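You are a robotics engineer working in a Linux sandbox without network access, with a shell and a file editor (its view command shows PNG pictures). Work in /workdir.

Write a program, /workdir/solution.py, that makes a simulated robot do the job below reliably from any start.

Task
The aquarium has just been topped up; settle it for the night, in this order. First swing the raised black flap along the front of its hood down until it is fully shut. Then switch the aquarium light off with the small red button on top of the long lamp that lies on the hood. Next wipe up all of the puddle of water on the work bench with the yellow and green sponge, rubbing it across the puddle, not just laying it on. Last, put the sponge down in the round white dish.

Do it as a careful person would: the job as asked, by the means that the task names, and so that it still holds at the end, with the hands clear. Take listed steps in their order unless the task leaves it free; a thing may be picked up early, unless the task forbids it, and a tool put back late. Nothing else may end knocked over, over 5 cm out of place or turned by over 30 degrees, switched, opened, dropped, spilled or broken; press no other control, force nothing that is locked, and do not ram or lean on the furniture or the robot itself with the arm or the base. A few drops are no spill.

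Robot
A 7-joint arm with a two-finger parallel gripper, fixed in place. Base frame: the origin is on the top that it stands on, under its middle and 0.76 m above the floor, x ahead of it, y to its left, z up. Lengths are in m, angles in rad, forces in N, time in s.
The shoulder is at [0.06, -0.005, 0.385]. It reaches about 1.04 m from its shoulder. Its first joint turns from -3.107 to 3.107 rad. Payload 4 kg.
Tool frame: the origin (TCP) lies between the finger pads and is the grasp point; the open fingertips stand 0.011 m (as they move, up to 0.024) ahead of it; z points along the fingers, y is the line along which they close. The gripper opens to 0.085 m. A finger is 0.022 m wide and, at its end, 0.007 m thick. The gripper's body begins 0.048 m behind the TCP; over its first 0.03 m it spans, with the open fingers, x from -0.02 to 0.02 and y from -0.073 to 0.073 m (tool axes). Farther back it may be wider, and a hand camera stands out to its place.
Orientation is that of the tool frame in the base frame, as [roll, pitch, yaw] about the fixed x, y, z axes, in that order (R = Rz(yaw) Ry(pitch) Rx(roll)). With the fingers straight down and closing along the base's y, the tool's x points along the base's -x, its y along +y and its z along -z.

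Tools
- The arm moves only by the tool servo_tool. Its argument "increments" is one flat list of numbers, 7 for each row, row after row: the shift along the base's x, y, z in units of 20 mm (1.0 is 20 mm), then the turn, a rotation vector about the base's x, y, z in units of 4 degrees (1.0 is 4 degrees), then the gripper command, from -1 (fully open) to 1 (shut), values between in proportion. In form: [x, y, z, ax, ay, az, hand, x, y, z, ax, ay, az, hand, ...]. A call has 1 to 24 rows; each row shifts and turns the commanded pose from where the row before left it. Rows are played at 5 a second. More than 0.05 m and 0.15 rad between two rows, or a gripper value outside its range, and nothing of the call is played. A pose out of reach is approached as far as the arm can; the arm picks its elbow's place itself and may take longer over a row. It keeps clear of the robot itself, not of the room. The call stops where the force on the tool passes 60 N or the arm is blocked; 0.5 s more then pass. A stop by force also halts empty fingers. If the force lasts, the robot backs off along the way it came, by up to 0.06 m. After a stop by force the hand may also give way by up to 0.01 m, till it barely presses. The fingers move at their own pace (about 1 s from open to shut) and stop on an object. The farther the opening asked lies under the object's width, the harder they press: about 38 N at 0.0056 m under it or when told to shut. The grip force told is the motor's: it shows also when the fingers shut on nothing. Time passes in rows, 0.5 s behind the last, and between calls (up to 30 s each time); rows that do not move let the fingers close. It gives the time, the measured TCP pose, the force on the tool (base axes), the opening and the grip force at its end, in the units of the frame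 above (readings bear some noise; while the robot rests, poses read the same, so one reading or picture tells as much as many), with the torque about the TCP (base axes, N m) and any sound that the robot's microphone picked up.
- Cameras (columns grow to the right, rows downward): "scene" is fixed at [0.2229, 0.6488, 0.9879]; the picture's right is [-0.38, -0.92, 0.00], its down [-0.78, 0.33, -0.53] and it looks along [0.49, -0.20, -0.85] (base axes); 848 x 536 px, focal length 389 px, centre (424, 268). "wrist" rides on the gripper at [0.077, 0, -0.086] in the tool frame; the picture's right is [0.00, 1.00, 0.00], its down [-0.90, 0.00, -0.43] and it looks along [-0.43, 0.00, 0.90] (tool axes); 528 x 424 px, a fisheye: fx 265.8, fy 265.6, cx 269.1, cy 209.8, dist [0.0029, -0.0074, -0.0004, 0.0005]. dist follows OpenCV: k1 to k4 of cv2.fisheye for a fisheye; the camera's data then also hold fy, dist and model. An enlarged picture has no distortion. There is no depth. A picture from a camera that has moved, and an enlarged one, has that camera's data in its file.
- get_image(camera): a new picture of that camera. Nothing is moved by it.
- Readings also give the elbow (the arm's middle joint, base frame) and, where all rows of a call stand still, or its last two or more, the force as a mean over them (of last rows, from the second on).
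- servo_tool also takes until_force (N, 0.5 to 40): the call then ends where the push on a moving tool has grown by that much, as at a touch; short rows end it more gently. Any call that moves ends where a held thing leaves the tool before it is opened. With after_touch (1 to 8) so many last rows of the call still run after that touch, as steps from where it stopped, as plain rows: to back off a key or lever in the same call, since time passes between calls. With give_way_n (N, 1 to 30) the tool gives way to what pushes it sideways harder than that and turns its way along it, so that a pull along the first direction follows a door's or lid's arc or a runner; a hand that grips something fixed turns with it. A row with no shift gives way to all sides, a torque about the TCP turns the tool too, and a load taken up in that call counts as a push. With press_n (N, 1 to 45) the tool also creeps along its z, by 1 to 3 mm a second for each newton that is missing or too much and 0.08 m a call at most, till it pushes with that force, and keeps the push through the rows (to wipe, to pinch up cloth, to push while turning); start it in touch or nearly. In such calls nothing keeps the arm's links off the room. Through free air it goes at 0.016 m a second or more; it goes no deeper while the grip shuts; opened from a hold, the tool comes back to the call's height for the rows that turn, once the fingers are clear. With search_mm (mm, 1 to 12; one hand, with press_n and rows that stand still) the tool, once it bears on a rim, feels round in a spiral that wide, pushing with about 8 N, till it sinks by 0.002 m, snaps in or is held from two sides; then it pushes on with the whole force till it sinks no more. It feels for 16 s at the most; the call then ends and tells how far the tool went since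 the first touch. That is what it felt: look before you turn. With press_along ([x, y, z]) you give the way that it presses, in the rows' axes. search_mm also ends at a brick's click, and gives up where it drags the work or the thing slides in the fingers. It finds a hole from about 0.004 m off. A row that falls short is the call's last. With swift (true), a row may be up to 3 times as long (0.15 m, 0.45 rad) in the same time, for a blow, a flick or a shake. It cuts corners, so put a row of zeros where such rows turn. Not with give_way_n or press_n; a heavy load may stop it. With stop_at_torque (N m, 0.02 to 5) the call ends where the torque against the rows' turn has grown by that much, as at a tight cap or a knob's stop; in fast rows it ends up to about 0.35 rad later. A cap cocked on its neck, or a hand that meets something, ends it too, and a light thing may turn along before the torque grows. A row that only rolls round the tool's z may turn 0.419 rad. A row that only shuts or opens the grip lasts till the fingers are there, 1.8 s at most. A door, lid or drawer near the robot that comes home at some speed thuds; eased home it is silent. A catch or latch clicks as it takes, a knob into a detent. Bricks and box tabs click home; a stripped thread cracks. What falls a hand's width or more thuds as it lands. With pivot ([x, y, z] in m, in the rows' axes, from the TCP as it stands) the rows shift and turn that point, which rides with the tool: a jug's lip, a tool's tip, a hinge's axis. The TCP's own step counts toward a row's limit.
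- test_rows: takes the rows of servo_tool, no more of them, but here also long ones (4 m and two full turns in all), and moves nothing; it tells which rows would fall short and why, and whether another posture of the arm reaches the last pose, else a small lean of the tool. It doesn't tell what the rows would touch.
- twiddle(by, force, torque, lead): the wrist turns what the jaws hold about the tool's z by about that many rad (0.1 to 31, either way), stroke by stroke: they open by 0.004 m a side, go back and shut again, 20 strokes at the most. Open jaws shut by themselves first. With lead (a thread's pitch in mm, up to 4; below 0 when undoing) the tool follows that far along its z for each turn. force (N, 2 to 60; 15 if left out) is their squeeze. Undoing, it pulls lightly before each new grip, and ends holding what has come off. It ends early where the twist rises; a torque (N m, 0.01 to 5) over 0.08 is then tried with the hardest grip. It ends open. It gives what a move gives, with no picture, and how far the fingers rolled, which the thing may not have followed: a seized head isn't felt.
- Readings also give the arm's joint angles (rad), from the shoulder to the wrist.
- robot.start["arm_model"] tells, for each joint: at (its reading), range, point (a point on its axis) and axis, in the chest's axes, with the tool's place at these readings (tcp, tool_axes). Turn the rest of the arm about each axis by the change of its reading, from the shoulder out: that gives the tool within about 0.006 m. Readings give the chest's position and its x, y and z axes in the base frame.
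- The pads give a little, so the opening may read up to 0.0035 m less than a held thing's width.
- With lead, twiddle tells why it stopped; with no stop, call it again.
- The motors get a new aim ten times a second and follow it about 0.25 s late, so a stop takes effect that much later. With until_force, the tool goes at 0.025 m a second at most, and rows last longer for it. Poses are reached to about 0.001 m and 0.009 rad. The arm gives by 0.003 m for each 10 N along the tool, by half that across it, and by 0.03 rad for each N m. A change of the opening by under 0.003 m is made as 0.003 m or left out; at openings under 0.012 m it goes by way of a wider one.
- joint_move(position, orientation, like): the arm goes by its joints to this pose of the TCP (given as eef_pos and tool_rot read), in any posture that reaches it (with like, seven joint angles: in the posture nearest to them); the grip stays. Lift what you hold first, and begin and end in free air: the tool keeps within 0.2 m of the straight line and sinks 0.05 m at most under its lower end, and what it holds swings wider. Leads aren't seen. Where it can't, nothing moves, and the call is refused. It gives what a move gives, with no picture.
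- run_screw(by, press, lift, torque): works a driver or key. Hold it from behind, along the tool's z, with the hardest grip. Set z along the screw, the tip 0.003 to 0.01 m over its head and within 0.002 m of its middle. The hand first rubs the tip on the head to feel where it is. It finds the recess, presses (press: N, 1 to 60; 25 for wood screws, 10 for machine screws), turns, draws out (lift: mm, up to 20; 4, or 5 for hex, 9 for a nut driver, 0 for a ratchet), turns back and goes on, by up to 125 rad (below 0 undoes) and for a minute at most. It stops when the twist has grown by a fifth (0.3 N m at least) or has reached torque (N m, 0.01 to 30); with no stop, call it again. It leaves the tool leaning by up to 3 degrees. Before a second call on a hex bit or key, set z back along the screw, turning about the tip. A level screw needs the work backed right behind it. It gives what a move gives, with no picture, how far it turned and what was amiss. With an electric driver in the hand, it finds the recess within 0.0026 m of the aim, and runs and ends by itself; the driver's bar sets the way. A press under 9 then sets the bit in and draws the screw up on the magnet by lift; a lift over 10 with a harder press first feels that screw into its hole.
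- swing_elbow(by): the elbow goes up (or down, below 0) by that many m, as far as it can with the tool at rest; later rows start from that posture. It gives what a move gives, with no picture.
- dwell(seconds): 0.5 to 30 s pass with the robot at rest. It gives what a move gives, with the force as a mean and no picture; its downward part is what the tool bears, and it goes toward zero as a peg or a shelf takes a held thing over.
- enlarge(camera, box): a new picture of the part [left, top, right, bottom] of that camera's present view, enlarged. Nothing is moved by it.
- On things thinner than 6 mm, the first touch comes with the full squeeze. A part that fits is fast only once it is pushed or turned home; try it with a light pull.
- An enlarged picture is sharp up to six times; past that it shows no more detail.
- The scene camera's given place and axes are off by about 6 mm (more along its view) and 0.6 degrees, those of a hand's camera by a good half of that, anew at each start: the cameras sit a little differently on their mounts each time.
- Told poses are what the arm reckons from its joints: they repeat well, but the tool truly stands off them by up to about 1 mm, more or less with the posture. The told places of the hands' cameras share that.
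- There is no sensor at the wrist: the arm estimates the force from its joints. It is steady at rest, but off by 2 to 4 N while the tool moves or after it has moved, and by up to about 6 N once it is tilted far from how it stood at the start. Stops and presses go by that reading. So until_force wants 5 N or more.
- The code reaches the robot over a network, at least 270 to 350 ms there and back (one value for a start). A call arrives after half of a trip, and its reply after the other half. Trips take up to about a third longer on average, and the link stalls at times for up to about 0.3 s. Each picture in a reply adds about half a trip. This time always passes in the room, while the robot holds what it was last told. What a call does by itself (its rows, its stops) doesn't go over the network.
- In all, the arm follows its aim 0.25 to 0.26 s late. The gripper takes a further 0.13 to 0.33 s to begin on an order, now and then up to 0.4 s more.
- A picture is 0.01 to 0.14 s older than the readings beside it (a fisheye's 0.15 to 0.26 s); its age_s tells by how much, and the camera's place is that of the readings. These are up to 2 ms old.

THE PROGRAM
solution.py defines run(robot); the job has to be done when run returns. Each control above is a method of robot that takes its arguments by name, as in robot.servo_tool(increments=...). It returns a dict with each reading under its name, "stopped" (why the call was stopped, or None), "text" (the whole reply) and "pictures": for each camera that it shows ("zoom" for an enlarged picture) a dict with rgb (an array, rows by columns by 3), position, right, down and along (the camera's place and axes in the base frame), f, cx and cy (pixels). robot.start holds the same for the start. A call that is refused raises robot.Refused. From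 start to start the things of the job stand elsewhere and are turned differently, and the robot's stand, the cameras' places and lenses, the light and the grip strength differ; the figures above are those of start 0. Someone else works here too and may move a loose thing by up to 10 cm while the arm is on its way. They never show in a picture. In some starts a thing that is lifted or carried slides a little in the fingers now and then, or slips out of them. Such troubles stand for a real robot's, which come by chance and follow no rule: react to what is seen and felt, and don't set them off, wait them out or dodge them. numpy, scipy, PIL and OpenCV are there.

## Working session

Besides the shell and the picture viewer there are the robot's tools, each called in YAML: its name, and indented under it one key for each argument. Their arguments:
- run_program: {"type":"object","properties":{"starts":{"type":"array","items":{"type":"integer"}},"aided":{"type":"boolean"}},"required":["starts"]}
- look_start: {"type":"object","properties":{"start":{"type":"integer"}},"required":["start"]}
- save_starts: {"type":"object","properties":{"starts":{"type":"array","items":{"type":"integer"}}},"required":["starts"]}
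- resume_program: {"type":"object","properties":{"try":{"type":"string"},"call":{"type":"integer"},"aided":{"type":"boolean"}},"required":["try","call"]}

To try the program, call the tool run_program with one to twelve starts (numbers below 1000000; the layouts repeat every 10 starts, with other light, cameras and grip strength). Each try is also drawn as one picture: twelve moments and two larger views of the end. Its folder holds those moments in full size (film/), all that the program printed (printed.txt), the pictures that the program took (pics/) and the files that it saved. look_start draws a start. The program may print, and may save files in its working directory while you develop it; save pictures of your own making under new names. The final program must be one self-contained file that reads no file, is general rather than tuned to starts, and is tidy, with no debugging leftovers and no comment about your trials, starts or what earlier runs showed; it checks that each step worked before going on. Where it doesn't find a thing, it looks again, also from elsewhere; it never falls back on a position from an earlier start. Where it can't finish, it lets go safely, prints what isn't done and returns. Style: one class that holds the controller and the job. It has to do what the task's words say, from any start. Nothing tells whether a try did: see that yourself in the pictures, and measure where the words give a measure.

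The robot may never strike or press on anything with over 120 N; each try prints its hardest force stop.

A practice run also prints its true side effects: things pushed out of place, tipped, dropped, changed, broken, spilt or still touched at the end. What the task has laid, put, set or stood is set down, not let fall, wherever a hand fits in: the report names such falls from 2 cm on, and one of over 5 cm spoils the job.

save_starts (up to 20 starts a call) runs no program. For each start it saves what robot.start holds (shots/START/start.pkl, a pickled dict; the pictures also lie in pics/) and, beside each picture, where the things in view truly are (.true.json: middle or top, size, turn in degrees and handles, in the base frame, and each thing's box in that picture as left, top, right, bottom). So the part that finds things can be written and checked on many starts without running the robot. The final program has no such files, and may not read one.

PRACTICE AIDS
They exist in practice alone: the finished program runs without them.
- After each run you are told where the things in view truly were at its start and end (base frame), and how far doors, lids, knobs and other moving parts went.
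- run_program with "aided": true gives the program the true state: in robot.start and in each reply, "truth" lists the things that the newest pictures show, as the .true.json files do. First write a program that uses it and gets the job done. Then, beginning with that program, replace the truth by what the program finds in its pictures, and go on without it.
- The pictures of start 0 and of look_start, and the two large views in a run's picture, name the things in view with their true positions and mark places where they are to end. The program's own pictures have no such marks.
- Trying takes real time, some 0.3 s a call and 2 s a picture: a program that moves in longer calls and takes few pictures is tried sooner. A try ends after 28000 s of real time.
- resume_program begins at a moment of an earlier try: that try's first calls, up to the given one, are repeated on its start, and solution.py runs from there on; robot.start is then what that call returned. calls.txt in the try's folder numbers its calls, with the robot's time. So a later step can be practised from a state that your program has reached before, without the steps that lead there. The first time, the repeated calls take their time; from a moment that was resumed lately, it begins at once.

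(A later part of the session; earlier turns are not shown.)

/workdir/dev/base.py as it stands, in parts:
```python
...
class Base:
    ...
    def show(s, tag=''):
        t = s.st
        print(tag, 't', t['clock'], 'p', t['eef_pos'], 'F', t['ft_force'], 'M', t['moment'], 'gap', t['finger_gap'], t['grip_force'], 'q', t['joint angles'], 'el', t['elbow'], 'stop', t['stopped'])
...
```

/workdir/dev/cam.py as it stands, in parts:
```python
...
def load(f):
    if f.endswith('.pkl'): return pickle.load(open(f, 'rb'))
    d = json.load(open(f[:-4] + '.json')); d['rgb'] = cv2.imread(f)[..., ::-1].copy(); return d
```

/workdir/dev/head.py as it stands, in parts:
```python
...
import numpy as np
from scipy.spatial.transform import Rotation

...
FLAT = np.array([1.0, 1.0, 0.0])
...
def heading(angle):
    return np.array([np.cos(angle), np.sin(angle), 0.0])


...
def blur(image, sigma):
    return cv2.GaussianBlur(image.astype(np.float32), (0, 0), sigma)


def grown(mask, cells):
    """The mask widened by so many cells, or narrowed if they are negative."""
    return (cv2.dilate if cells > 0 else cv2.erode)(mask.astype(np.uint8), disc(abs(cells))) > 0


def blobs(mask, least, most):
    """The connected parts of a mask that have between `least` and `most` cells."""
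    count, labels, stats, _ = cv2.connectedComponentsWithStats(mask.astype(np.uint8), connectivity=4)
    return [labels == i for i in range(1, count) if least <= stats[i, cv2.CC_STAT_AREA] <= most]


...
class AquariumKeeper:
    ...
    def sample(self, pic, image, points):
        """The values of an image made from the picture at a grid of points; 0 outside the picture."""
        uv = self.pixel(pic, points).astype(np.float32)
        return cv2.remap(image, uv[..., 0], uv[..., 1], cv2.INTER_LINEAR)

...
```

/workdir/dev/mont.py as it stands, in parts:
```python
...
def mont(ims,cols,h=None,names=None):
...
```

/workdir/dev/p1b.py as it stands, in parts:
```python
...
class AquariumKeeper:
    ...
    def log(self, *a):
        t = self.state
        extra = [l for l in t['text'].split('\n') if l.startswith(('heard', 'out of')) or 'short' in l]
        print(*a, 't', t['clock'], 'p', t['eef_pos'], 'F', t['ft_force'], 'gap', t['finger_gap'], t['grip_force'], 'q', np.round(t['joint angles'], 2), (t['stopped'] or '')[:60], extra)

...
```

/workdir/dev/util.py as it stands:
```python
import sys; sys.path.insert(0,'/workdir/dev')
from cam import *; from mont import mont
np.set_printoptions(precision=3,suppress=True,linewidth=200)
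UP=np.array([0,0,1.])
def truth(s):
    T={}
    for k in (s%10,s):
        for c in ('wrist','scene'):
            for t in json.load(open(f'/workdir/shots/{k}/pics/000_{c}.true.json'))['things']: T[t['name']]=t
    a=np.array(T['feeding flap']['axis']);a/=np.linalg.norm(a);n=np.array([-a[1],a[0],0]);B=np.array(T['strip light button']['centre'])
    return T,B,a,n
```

View /workdir/v/m.png

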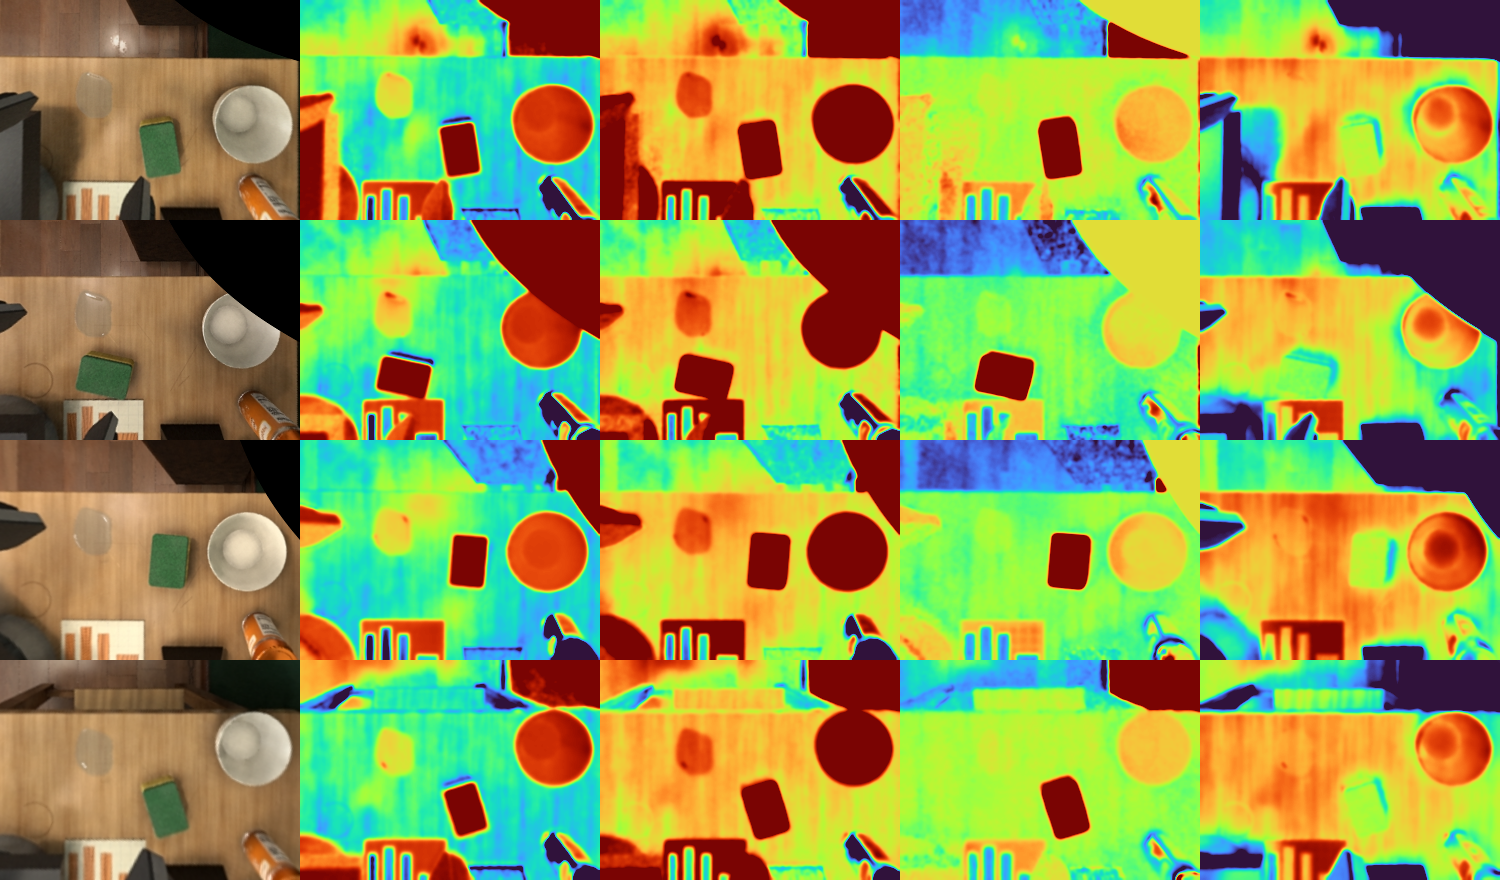

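```bash
cd /workdir; cat > dev/see.py <<'E'

    # ------------------------------------------------------------------ seeing the bench

    CELL = 0.002
    SPONGE = np.array([0.09, 0.06, 0.032])
    DISH_RADIUS, DISH_HEIGHT = 0.065, 0.051

    def plan(self, pic, height, centre=None, half=0.36):
        """The picture laid on a level grid: its points, and the logarithms of red, green and blue there."""
        if centre is None:
            centre = np.array(pic["position"]) + np.array(pic["along"]) * 0.7 * pic["position"][2]
        steps = np.arange(-half, half, self.CELL)
        x, y = np.meshgrid(centre[0] + steps, centre[1] + steps)
        points = np.dstack([x, y, np.full(x.shape, height)])
        return points, cv2.split(np.log(blur(self.sample(pic, pic["rgb"], points), 1.0) + 4))

    @staticmethod
    def tints(r, g, b):
        """Blueness, which water and sheen raise on wood, and greenness, which they leave alone."""
        return b - r, g - 0.65 * r - 0.35 * b

    def find_sponge(self, pic, height):
        """The middle and the long direction of the sponge's top, if it lies at about this height."""
        points, (r, g, b) = self.plan(pic, height)
        blue, green = self.tints(r, g, b)
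        found = []
        for face in (g - r > 0.1, blue < -0.9):
            for blob in blobs(face & (green > 0.15), 600, 2600):
                middle, sides, angle = cv2.minAreaRect(points[blob][:, :2].astype(np.float32))
                misfit = np.abs(np.log(np.sort(sides)[::-1] / self.SPONGE[:2])).max()
                self.dbg.append(('sp', np.round(sides, 4), round(blob.sum() * self.CELL ** 2 / (sides[0] * sides[1]), 2)))
                if misfit < 0.3 and blob.sum() * self.CELL ** 2 > 0.8 * sides[0] * sides[1]:
                    length = heading(np.radians(angle if sides[0] > sides[1] else angle + 90))
                    found.append((misfit, np.array([*middle, height]), length))
            if found:
                return min(found, key=lambda f: f[0])[1:]
        return None

    def wood_tints(self, pic, centre):
        """The blueness, greenness and brightness of the bench round a thing that lies on it."""
        points, (r, g, b) = self.plan(pic, 0.0, centre, 0.1)
        ring = np.abs(np.linalg.norm((points - centre) * FLAT, axis=2) - 0.08) < 0.02
        blue, green = self.tints(r, g, b)
        ring &= (blue < -0.25) & (g > 3.9)
        return [np.median(value[ring]) for value in (blue, green, g)]

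    def find_dish(self, pic):
        """The middle of the white round of the dish's size, of whose rim a good part has to show."""
        points, (r, g, b) = self.plan(pic, self.DISH_HEIGHT)
        blue, green = self.tints(r, g, b)
        white = (blue > self.wood[0] + 0.28) & (green < 0.12) & (g > 4.2)
        steps = np.arange(-40, 41) * self.CELL
        beyond = np.hypot(*np.meshgrid(steps, steps)) - self.DISH_RADIUS
        inner, outer = np.abs(beyond + 0.004) < 0.004, np.abs(beyond - 0.004) < 0.004
        score = blur(cv2.filter2D(white.astype(np.float32), -1, inner / inner.sum() - outer / outer.sum()), 1.0)
        best = np.unravel_index(score.argmax(), score.shape)
        s2 = score.copy(); s2[np.linalg.norm(points - points[best], axis=2) < 0.05] = 0
        self.dbg.append(('dish', score[best].round(2), s2.max().round(2)))
        return points[best] * FLAT if score[best] > 0.4 else None

    def find_puddles(self, pic):
        """The points of each sharply outlined, greyer patch on the wood; the clearest comes first."""
        points, (r, g, b) = self.plan(pic, 0.0)
        blue, green = self.tints(r, g, b)
        blue = blur(blue, 1.0)
        found = []
        for level in self.wood[0] + np.arange(-0.04, 0.4, 0.015):
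            for blob in blobs(grown(grown(blue > level, -2), 2), 200, 5000):
                inside, outside = blob & ~grown(blob, -4), grown(blob, 5) & ~grown(blob, 1)
                inside &= grown(blob, -1)
                step = np.median(blue[inside]) - np.median(blue[outside])
                wooden = np.mean((np.abs(green[outside] - self.wood[1]) < 0.035) & (g[outside] > 3.7))
                if step < 0.3 and wooden > 0.8 and abs(np.median(g[blob]) - np.median(g[outside])) < 0.2:
                    found.append((np.percentile(blue[inside], 20) - np.percentile(blue[outside], 80), points[blob], step, wooden))
        puddles = []
        for sharpness, cells, step, wooden in sorted(found, key=lambda f: -f[0]):
            if all(np.linalg.norm(cells.mean(0) - other.mean(0)) > 0.04 for other in puddles):
                self.dbg.append(('pud', cells.mean(0)[:2].round(3), len(cells), round(sharpness, 3), round(step, 3), round(wooden, 2)))
                puddles.append(cells)
        return puddles
E
cat > dev/t9.py <<'E'
from util import *
import glob,time,re
exec(open('head.py').read()+open('see.py').read())
class R: start={'arm_model':{'point':[[0,0,0],[0.06,0,0]]},'chest position':np.array([0,0,0.385])}
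k=AquariumKeeper(R)
fs=[]
for r in sorted(glob.glob('/workdir/runs/01[012]_start*')):
    p=sorted(glob.glob(r+'/pics/*wrist.png'))
    fs+=p[-3:] if '012' in r else [p[-5] if '010' in r else p[-4],p[-3],p[-1]]
for f in fs:
    s=int(re.search(r'start(\d+)',f).group(1)); pic=load(f); T,B,a,n=truth(s)
    if pic['position'][2]>0.56: continue
    k.dbg=[]; t=time.time()
    sp=k.find_sponge(pic,0.032); S=np.array(T['sponge']['centre'])
    k.wood=k.wood_tints(pic,S)
    d=k.find_dish(pic); p=k.find_puddles(pic)
    P=B+a*-0.44+n*0.26
    print(f[14:],round(pic['position'][2],2),'wood',np.round(k.wood,2),'sp',None if sp is None else ((sp[0]-S)[:2]*1000).round(0),'dish',None if d is None else ((d-T['plastic dish']['centre'])[:2]*1000).round(0),'pud',((p[0].mean(0)-P)[:2]*1000).round(0) if p else None,round(time.time()-t,1))
    print('      ',*[' '.join(map(str,x))+' |' for x in k.dbg])
E
cd dev; python3 t9.py
```

```text
Traceback (most recent call last):
  File "/workdir/dev/t9.py", line 9, in <module>
    fs+=p[-3:] if '012' in r else [p[-5] if '010' in r else p[-4],p[-3],p[-1]]
                                   ~^^^^
IndexError: list index out of range
```

```bash
cd /workdir/dev; for r in ../runs/010*; do echo $r $(ls $r/pics | grep -c wrist.png); done; sed -i "s/    fs+=p\[-3:\] if/    if len(p)<6: continue\n    fs+=p[-3:] if/" t9.py; python3 t9.py
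```

```text
../runs/010_start17 12
../runs/010_start2 1
../runs/010_start3 12
../runs/010_start5 12
010_start17/pics/033_wrist.png 0.3 wood [-0.66 -0.02  4.82] sp [3. 2.] dish [2. 2.] pud [4. 9.] 0.2
       sp [0.198 0.071] 0.65 | sp [0.063 0.094] 0.98 | dish 0.63 0.28 | pud [0.323 0.073] 1245 0.041 0.1 1.0 | pud [ 0.36  -0.123] 2509 0.034 0.26 0.82 | pud [ 0.276 -0.029] 318 0.03 0.049 1.0 | pud [ 0.515 -0.059] 200 0.014 0.029 1.0 |
010_start17/pics/037_wrist.png 0.18 wood [-0.62 -0.03  4.76] sp [ 4. -1.] dish None pud [  91. -120.] 0.2
       sp [0.063 0.094] 0.98 | sp [0.112 0.08 ] 0.76 | dish 0.26 0.23 | pud [ 0.41  -0.055] 208 0.029 0.047 1.0 | pud [ 0.368 -0.084] 4964 0.021 0.058 0.91 |
010_start3/pics/033_wrist.png 0.3 wood [-0.68 -0.02  4.91] sp [-4.  1.] dish [-9. -1.] pud [-3.  2.] 0.3
       sp [0.062 0.092] 0.99 | sp [0.052 0.145] 0.52 | dish 0.74 0.31 | pud [0.177 0.223] 1351 0.106 0.152 1.0 | pud [0.221 0.142] 751 0.026 0.045 1.0 | pud [0.399 0.268] 258 0.018 0.033 0.93 | pud [0.098 0.104] 207 0.014 0.035 0.9 | pud [0.365 0.211] 472 0.013 0.023 1.0 |
010_start3/pics/037_wrist.png 0.18 wood [-0.66 -0.03  4.82] sp [ 0. -0.] dish None pud [ 2. -3.] 0.2
       sp [0.062 0.089] 0.99 | dish 0.2 0.17 | pud [0.182 0.218] 1338 0.129 0.179 1.0 | pud [0.296 0.159] 4222 0.034 0.112 0.86 | pud [0.307 0.21 ] 220 0.029 0.045 1.0 | pud [ 0.005 -0.206] 354 0.024 0.041 1.0 |
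010_start5/pics/033_wrist.png 0.3 wood [-0.64 -0.01  4.92] sp [3. 4.] dish [-3.  6.] pud [2. 2.] 0.3
       sp [0.09  0.062] 1.0 | dish 0.75 0.21 | pud [0.321 0.066] 1339 0.072 0.127 1.0 | pud [0.423 0.089] 235 0.043 0.087 0.91 | pud [ 0.291 -0.03 ] 684 0.027 0.043 1.0 | pud [ 0.442 -0.086] 448 0.019 0.033 1.0 | pud [0.272 0.166] 342 0.008 0.02 0.95 |
010_start5/pics/037_wrist.png 0.18 wood [-0.61 -0.02  4.82] sp [ 1. -2.] dish None pud None 0.2
       sp [0.088 0.06 ] 0.98 | sp [0.087 0.074] 0.62 | dish 0.24 0.22 |
011_start2/pics/059_wrist.png 0.54 wood [-0.66 -0.04  4.78] sp [4. 4.] dish [4. 8.] pud [1. 6.] 0.4
       sp [0.092 0.063] 0.97 | dish 0.75 0.43 | pud [ 0.272 -0.174] 1438 0.086 0.126 1.0 | pud [ 0.491 -0.1  ] 620 0.027 0.048 0.97 | pud [0.294 0.026] 1324 0.022 0.042 0.92 | pud [ 0.32 -0.06] 451 0.017 0.039 0.94 | pud [ 0.192 -0.131] 266 0.017 0.035 1.0 | pud [ 0.33  -0.393] 330 0.016 0.037 0.92 | pud [ 0.287 -0.247] 269 0.014 0.029 1.0 |
011_start2/pics/062_wrist.png 0.31 wood [-0.64 -0.04  4.85] sp [5. 2.] dish [2. 9.] pud [17.  6.] 0.3
       sp [0.032 0.16 ] 0.97 | sp [0.091 0.064] 0.98 | dish 0.55 0.23 | pud [ 0.288 -0.174] 1656 0.033 0.082 0.87 | pud [ 0.228 -0.363] 263 0.016 0.03 1.0 | pud [0.156 0.118] 338 0.015 0.029 1.0 | pud [ 0.246 -0.325] 380 0.015 0.032 1.0 |
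011_start2/pics/065_wrist.png 0.18 wood [-0.62 -0.04  4.6 ] sp [3. 1.] dish None pud [-8. -5.] 0.2
       sp [0.09  0.061] 0.99 | sp [0.08  0.032] 1.0 | dish 0.26 0.24 | pud [ 0.263 -0.185] 1674 0.057 0.11 1.0 | pud [0.122 0.11 ] 910 0.02 0.035 0.84 | pud [0.323 0.021] 256 0.01 0.026 0.85 |
011_start24/pics/059_wrist.png 0.54 wood [-0.65 -0.02  4.78] sp [ 1. -0.] dish [-1.  3.] pud [-116. -138.] 0.3
       sp [0.092 0.061] 0.98 | dish 0.72 0.32 | pud [ 0.155 -0.318] 2040 0.162 0.298 0.81 | pud [ 0.268 -0.18 ] 1356 0.079 0.123 1.0 | pud [ 0.191 -0.143] 379 0.024 0.039 1.0 | pud [0.293 0.019] 1101 0.023 0.041 0.95 | pud [ 0.315 -0.07 ] 298 0.02 0.037 0.96 | pud [ 0.25  -0.374] 291 0.02 0.035 1.0 | pud [ 0.482 -0.12 ] 823 0.02 0.037 0.9 | pud [ 0.301 -0.255] 497 0.014 0.034 1.0 | pud [ 0.281 -0.335] 200 0.011 0.025 1.0 |
011_start24/pics/062_wrist.png 0.31 wood [-0.62 -0.02  4.9 ] sp [-1.  1.] dish None pud [-189.  195.] 0.2
       sp [0.158 0.034] 0.9 | sp [0.091 0.062] 0.98 | dish 0.34 0.26 | pud [0.082 0.015] 821 0.047 0.092 0.91 | pud [ 0.283 -0.178] 1667 0.034 0.08 0.87 | pud [ 0.152 -0.222] 287 0.025 0.04 1.0 | pud [ 0.24  -0.369] 1401 0.017 0.032 0.99 | pud [ 0.157 -0.54 ] 217 0.015 0.035 1.0 |
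011_start24/pics/065_wrist.png 0.18 wood [-0.59 -0.03  4.85] sp [-3. -0.] dish None pud [-175.  189.] 0.2
       sp [0.089 0.062] 0.98 | dish 0.3 0.17 | pud [0.096 0.009] 217 0.026 0.046 0.94 | pud [ 0.174 -0.009] 1365 0.024 0.046 0.97 |
012_start0/pics/048_wrist.png 0.54 wood [-0.73 -0.03  4.84] sp [1. 4.] dish [2. 1.] pud [-0.  7.] 0.3
       sp [0.093 0.063] 0.98 | dish 0.57 0.32 | pud [0.319 0.072] 1431 0.099 0.143 1.0 | pud [ 0.373 -0.096] 2716 0.032 0.113 0.85 | pud [0.203 0.247] 699 0.019 0.035 0.96 | pud [0.441 0.267] 501 0.019 0.042 0.99 | pud [0.275 0.176] 1394 0.018 0.039 0.88 | pud [0.224 0.002] 324 0.016 0.03 1.0 | pud [ 0.519 -0.054] 257 0.015 0.033 0.98 | pud [0.396 0.041] 493 0.014 0.033 1.0 | pud [ 0.327 -0.018] 219 0.009 0.02 1.0 | pud [ 0.275 -0.076] 298 0.004 0.02 1.0 |
012_start0/pics/050_wrist.png 0.37 wood [-0.64 -0.03  5.01] sp [4. 2.] dish [6. 1.] pud [-142.  165.] 0.3
       sp [0.095 0.065] 0.99 | dish 0.65 0.28 | pud [0.178 0.229] 3044 0.043 0.118 0.95 | pud [0.356 0.068] 2567 0.04 0.075 0.9 | pud [0.403 0.066] 482 0.021 0.034 0.92 |
012_start0/pics/053_wrist.png 0.16 wood [-0.65 -0.04  4.78] sp [6. 1.] dish None pud [ 1. 11.] 0.1
       sp [0.098 0.069] 0.93 | sp [0.085 0.131] 0.56 | dish 0.22 0.22 | pud [0.32  0.075] 1599 0.114 0.156 1.0 |
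012_start2/pics/048_wrist.png 0.54 wood [-0.66 -0.04  4.77] sp [4. 4.] dish [2. 8.] pud [-261. -303.] 0.3
       sp [0.092 0.064] 0.97 | dish 0.73 0.46 | pud [ 0.01  -0.483] 205 0.087 0.186 0.83 | pud [ 0.272 -0.173] 1458 0.085 0.128 1.0 | pud [ 0.493 -0.095] 674 0.024 0.047 0.93 | pud [0.298 0.028] 981 0.022 0.039 0.94 | pud [ 0.192 -0.127] 439 0.019 0.037 1.0 | pud [ 0.331 -0.393] 283 0.019 0.034 0.87 | pud [ 0.321 -0.059] 439 0.018 0.038 0.94 | pud [ 0.286 -0.246] 280 0.015 0.032 1.0 |
012_start2/pics/050_wrist.png 0.36 wood [-0.6  -0.04  4.84] sp [ 4. -1.] dish [3. 5.] pud [ 16. -18.] 0.3
       sp [0.092 0.062] 0.98 | dish 0.78 0.35 | pud [ 0.287 -0.198] 2265 0.033 0.067 0.99 |
012_start2/pics/053_wrist.png 0.16 wood [-0.59 -0.05  4.68] sp [ 3. -3.] dish None pud [-1.  2.] 0.2
       sp [0.091 0.06 ] 0.98 | sp [0.024 0.116] 1.02 | dish 0.18 0.17 | pud [ 0.27  -0.178] 1429 0.104 0.145 1.0 | pud [ 0.218 -0.267] 691 0.032 0.052 0.92 | pud [ 0.247 -0.218] 2886 0.031 0.084 0.93 | pud [0.13  0.066] 399 0.021 0.038 0.99 |
012_start3/pics/048_wrist.png 0.54 wood [-0.7  -0.02  4.86] sp [-5. -2.] dish [-8. -3.] pud [-5. -1.] 0.3
       sp [0.062 0.094] 0.97 | dish 0.7 0.36 | pud [0.175 0.22 ] 1378 0.119 0.166 1.0 | pud [0.074 0.272] 996 0.022 0.047 0.88 | pud [-0.026  0.265] 627 0.021 0.035 0.95 | pud [0.135 0.45 ] 516 0.021 0.044 0.98 | pud [0.398 0.271] 353 0.021 0.04 1.0 | pud [0.21  0.104] 255 0.016 0.028 1.0 | pud [0.367 0.206] 365 0.012 0.024 1.0 | pud [0.249 0.235] 310 0.007 0.025 1.0 | pud [0.32  0.323] 203 0.0 0.025 0.86 |
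012_start3/pics/051_wrist.png 0.37 wood [-0.62 -0.02  4.93] sp [-0. -0.] dish [-3. -2.] pud [88. 43.] 0.3
       sp [0.063 0.091] 0.98 | dish 0.77 0.26 | pud [0.268 0.264] 665 0.025 0.041 0.94 | pud [0.324 0.041] 252 0.023 0.04 1.0 |
012_start3/pics/053_wrist.png 0.16 wood [-0.68 -0.03  4.73] sp [-0.  0.] dish None pud [ 1. -3.] 0.2
       sp [0.061 0.089] 0.99 | dish 0.21 0.13 | pud [0.181 0.218] 1356 0.123 0.176 0.99 | pud [0.285 0.227] 629 0.032 0.052 1.0 |
012_start4/pics/048_wrist.png 0.54 wood [-0.67 -0.02  4.9 ] sp [ 6. -0.] dish [9. 4.] pud [-111. -140.] 0.3
       sp [0.093 0.063] 0.98 | dish 0.48 0.32 | pud [ 0.16 -0.32] 2154 0.161 0.288 0.81 | pud [ 0.007 -0.494] 206 0.141 0.221 0.97 | pud [ 0.276 -0.178] 1414 0.086 0.127 1.0 | pud [0.299 0.027] 1219 0.022 0.04 0.94 | pud [ 0.325 -0.067] 275 0.021 0.036 0.95 | pud [ 0.5  -0.11] 436 0.019 0.047 1.0 | pud [ 0.287 -0.354] 979 0.016 0.028 1.0 | pud [ 0.192 -0.13 ] 239 0.015 0.032 1.0 | pud [ 0.377 -0.266] 203 0.01 0.033 0.88 |
012_start4/pics/050_wrist.png 0.37 wood [-0.61 -0.02  4.92] sp [ 4. -3.] dish [ 6. -0.] pud [  4. -25.] 0.2
       sp [0.094 0.064] 0.99 | dish 0.47 0.21 | pud [ 0.275 -0.205] 243 0.051 0.099 1.0 | pud [ 0.225 -0.06 ] 263 0.013 0.023 1.0 | pud [0.175 0.035] 384 0.009 0.016 1.0 | pud [ 0.294 -0.17 ] 239 0.007 0.013 1.0 |
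012_start4/pics/053_wrist.png 0.16 wood [-0.62 -0.03  4.86] sp [ 4. -3.] dish None pud [6. 3.] 0.3
       sp [0.096 0.066] 0.98 | dish 0.3 0.2 | pud [ 0.277 -0.177] 1434 0.105 0.146 1.0 | pud [0.129 0.069] 398 0.02 0.04 1.0 |
```

```bash
cd /workdir/dev; python3 - <<'E'
s=open('see.py').read()
i=s.index('    def find_dish')
s=s[:i]+'''    def bare(self, r, g, b):
        """Where the grid shows nothing but the bench's wood, wet or dry."""
        blue, green = self.tints(r, g, b)
        return (np.abs(blur(green, 1.0) - self.wood[1]) < 0.04) & (np.abs(blue - self.wood[0] - 0.1) < 0.3) & (g > 3.7)

    def find_dish(self, pic):
        """The middle of the white round of the dish's size, of whose rim a good part has to show."""
        points, (r, g, b) = self.plan(pic, self.DISH_HEIGHT)
        blue, green = self.tints(r, g, b)
        white = (blue > self.wood[0] + 0.33) & (green < 0.12) & (g > 4.2)
        steps = np.arange(-40, 41) * self.CELL
        beyond = np.hypot(*np.meshgrid(steps, steps)) - self.DISH_RADIUS
        inner, outer = np.abs(beyond + 0.007) < 0.005, np.abs(beyond - 0.007) < 0.005
        score = blur(cv2.filter2D(white.astype(np.float32), -1, inner / inner.sum() - outer / outer.sum()), 1.0)
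        best = np.unravel_index(score.argmax(), score.shape)
        s2 = score.copy(); s2[np.linalg.norm(points - points[best], axis=2) < 0.05] = 0
        self.dbg.append(('dish', score[best].round(2), s2.max().round(2))); self.white = white
        return points[best] * FLAT if score[best] > 0.4 else None

    def find_puddle(self, pic):
        """The outline of the patch of wood whose blueness drops sharply on all sides, or None."""
        points, (r, g, b) = self.plan(pic, 0.0)
        blue = np.where(grown(self.bare(r, g, b), -2), blur(b - r, 0.8), np.nan); self.blue = blue
        spokes = np.array([heading(angle) for angle in np.radians(np.arange(0, 360, 15))])
        radii = np.arange(4, 40)
        dx, dy = np.rint(spokes.T[:2, :, None] * radii).astype(int)
        v, u = np.mgrid[40:len(blue) - 40:3, 40:len(blue) - 40:3].reshape(2, -1)
        along = blue[v[:, None, None] + dy, u[:, None, None] + dx]
        drops = np.nan_to_num(along[..., :-4] - along[..., 4:])
        score = np.sort(drops.max(2), axis=1)[:, 3:12].mean(1)
        best = score.argmax()
        self.dbg.append(('pud', score[best].round(3), score[np.hypot(v - v[best], u - u[best]) > 30].max().round(3)))
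        reach = median_filter(radii[2 + drops[best].argmax(1)], 5, mode="wrap") * self.CELL
        self.outline = (points[v[best], u[best]] + spokes * reach[:, None] - points[0, 0])[:, :2] / self.CELL
        return points[v[best], u[best]] + spokes * reach[:, None] if score[best] > 0.045 else None
'''
open('see.py','w').write(s)
s=open('head.py').read()
s=s.replace("from scipy.spatial","from scipy.ndimage import median_filter\nfrom scipy.spatial")
open('head.py','w').write(s)
s=open('t9.py').read()
s=s.replace("k.find_puddles(pic)","k.find_puddle(pic)").replace("((p[0].mean(0)-P)[:2]*1000).round(0) if p else None,round(time.time()-t,1))","None if p is None else (((p.min(0)+p.max(0))/2-P)[:2]*1000).round(0),*[' '.join(map(str,x))+' |' for x in k.dbg if x[0]!='sp'])")
s=s[:s.index("    print('      '")]+'''    im=cv2.applyColorMap(np.clip((np.nan_to_num(k.blue,nan=-9)+0.9)/0.7*255,0,255).astype(np.uint8),cv2.COLORMAP_TURBO)
    im[k.white]=255
    if p is not None: cv2.polylines(im,[k.outline.round().astype(np.int32)],True,(0,0,0))
    ims.append(im); names.append(f[14:].replace('pics/','')[:-10])
cv2.imwrite('/workdir/v/m.png',mont(ims,6,270,names))
'''
s=s.replace("fs=[]","fs=[];ims=[];names=[]")
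open('t9.py','w').write(s)
E
python3 t9.py
```

```text
010_start17/pics/033_wrist.png 0.3 wood [-0.66 -0.02  4.82] sp [3. 2.] dish [2. 2.] pud [0. 3.] dish 0.9 0.39 | pud 0.124 0.067 |
010_start17/pics/037_wrist.png 0.18 wood [-0.62 -0.03  4.76] sp [ 4. -1.] dish None pud [6. 5.] dish 0.4 0.3 | pud 0.127 0.068 |
010_start3/pics/033_wrist.png 0.3 wood [-0.68 -0.02  4.91] sp [-4.  1.] dish [-7. -1.] pud [-3. -1.] dish 0.94 0.46 | pud 0.15 0.088 |
010_start3/pics/037_wrist.png 0.18 wood [-0.66 -0.03  4.82] sp [ 0. -0.] dish None pud [ 2. -4.] dish 0.23 0.22 | pud 0.164 0.062 |
010_start5/pics/033_wrist.png 0.3 wood [-0.64 -0.01  4.92] sp [3. 4.] dish [-3.  6.] pud [-0. -1.] dish 0.95 0.32 | pud 0.128 0.063 |
010_start5/pics/037_wrist.png 0.18 wood [-0.61 -0.02  4.82] sp [ 1. -2.] dish None pud [-12.  -6.] dish 0.31 0.28 | pud 0.134 0.044 |
011_start2/pics/059_wrist.png 0.54 wood [-0.66 -0.04  4.78] sp [4. 4.] dish [4. 8.] pud [2. 6.] dish 0.95 0.55 | pud 0.108 0.073 |
011_start2/pics/062_wrist.png 0.31 wood [-0.64 -0.04  4.85] sp [5. 2.] dish [2. 9.] pud [-269. -315.] dish 0.67 0.33 | pud 0.113 0.107 |
011_start2/pics/065_wrist.png 0.18 wood [-0.62 -0.04  4.6 ] sp [3. 1.] dish None pud [2. 5.] dish 0.39 0.36 | pud 0.13 0.05 |
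011_start24/pics/059_wrist.png 0.54 wood [-0.65 -0.02  4.78] sp [ 1. -0.] dish [-1.  3.] pud [15. -0.] dish 0.92 0.45 | pud 0.106 0.049 |
011_start24/pics/062_wrist.png 0.31 wood [-0.62 -0.02  4.9 ] sp [-1.  1.] dish [-5.  8.] pud [-274. -310.] dish 0.4 0.36 | pud 0.12 0.103 |
011_start24/pics/065_wrist.png 0.18 wood [-0.59 -0.03  4.85] sp [-3. -0.] dish [-128.  398.] pud [-6.  1.] dish 0.4 0.21 | pud 0.122 0.048 |
012_start0/pics/048_wrist.png 0.54 wood [-0.73 -0.03  4.84] sp [1. 4.] dish [2. 3.] pud [-1.  8.] dish 0.86 0.56 | pud 0.12 0.072 |
012_start0/pics/050_wrist.png 0.37 wood [-0.64 -0.03  5.01] sp [4. 2.] dish [6. 1.] pud [3. 9.] dish 0.92 0.39 | pud 0.106 0.097 |
012_start0/pics/053_wrist.png 0.16 wood [-0.65 -0.04  4.78] sp [6. 1.] dish None pud [-1. 14.] dish 0.33 0.27 | pud 0.152 0.063 |
012_start2/pics/048_wrist.png 0.54 wood [-0.66 -0.04  4.77] sp [4. 4.] dish [ 4. 10.] pud [4. 6.] dish 0.93 0.57 | pud 0.109 0.073 |
012_start2/pics/050_wrist.png 0.36 wood [-0.6  -0.04  4.84] sp [ 4. -1.] dish [3. 5.] pud [1. 4.] dish 0.92 0.53 | pud 0.091 0.082 |
012_start2/pics/053_wrist.png 0.16 wood [-0.59 -0.05  4.68] sp [ 3. -3.] dish None pud [1. 2.] dish 0.23 0.21 | pud 0.138 0.052 |
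012_start3/pics/048_wrist.png 0.54 wood [-0.7  -0.02  4.86] sp [-5. -2.] dish [-8. -3.] pud [-5. -2.] dish 0.94 0.52 | pud 0.141 0.06 |
012_start3/pics/051_wrist.png 0.37 wood [-0.62 -0.02  4.93] sp [-0. -0.] dish [-3. -2.] pud [-6. -1.] dish 0.93 0.34 | pud 0.116 0.1 |
012_start3/pics/053_wrist.png 0.16 wood [-0.68 -0.03  4.73] sp [-0.  0.] dish None pud [ 2. -3.] dish 0.28 0.14 | pud 0.171 0.05 |
012_start4/pics/048_wrist.png 0.54 wood [-0.67 -0.02  4.9 ] sp [ 6. -0.] dish [7. 2.] pud [9. 1.] dish 0.66 0.5 | pud 0.11 0.045 |
012_start4/pics/050_wrist.png 0.37 wood [-0.61 -0.02  4.92] sp [ 4. -3.] dish [ 6. -0.] pud [6. 1.] dish 0.62 0.32 | pud 0.092 0.085 |
012_start4/pics/053_wrist.png 0.16 wood [-0.62 -0.03  4.86] sp [ 4. -3.] dish None pud [7. 2.] dish 0.32 0.25 | pud 0.132 0.046 |
```

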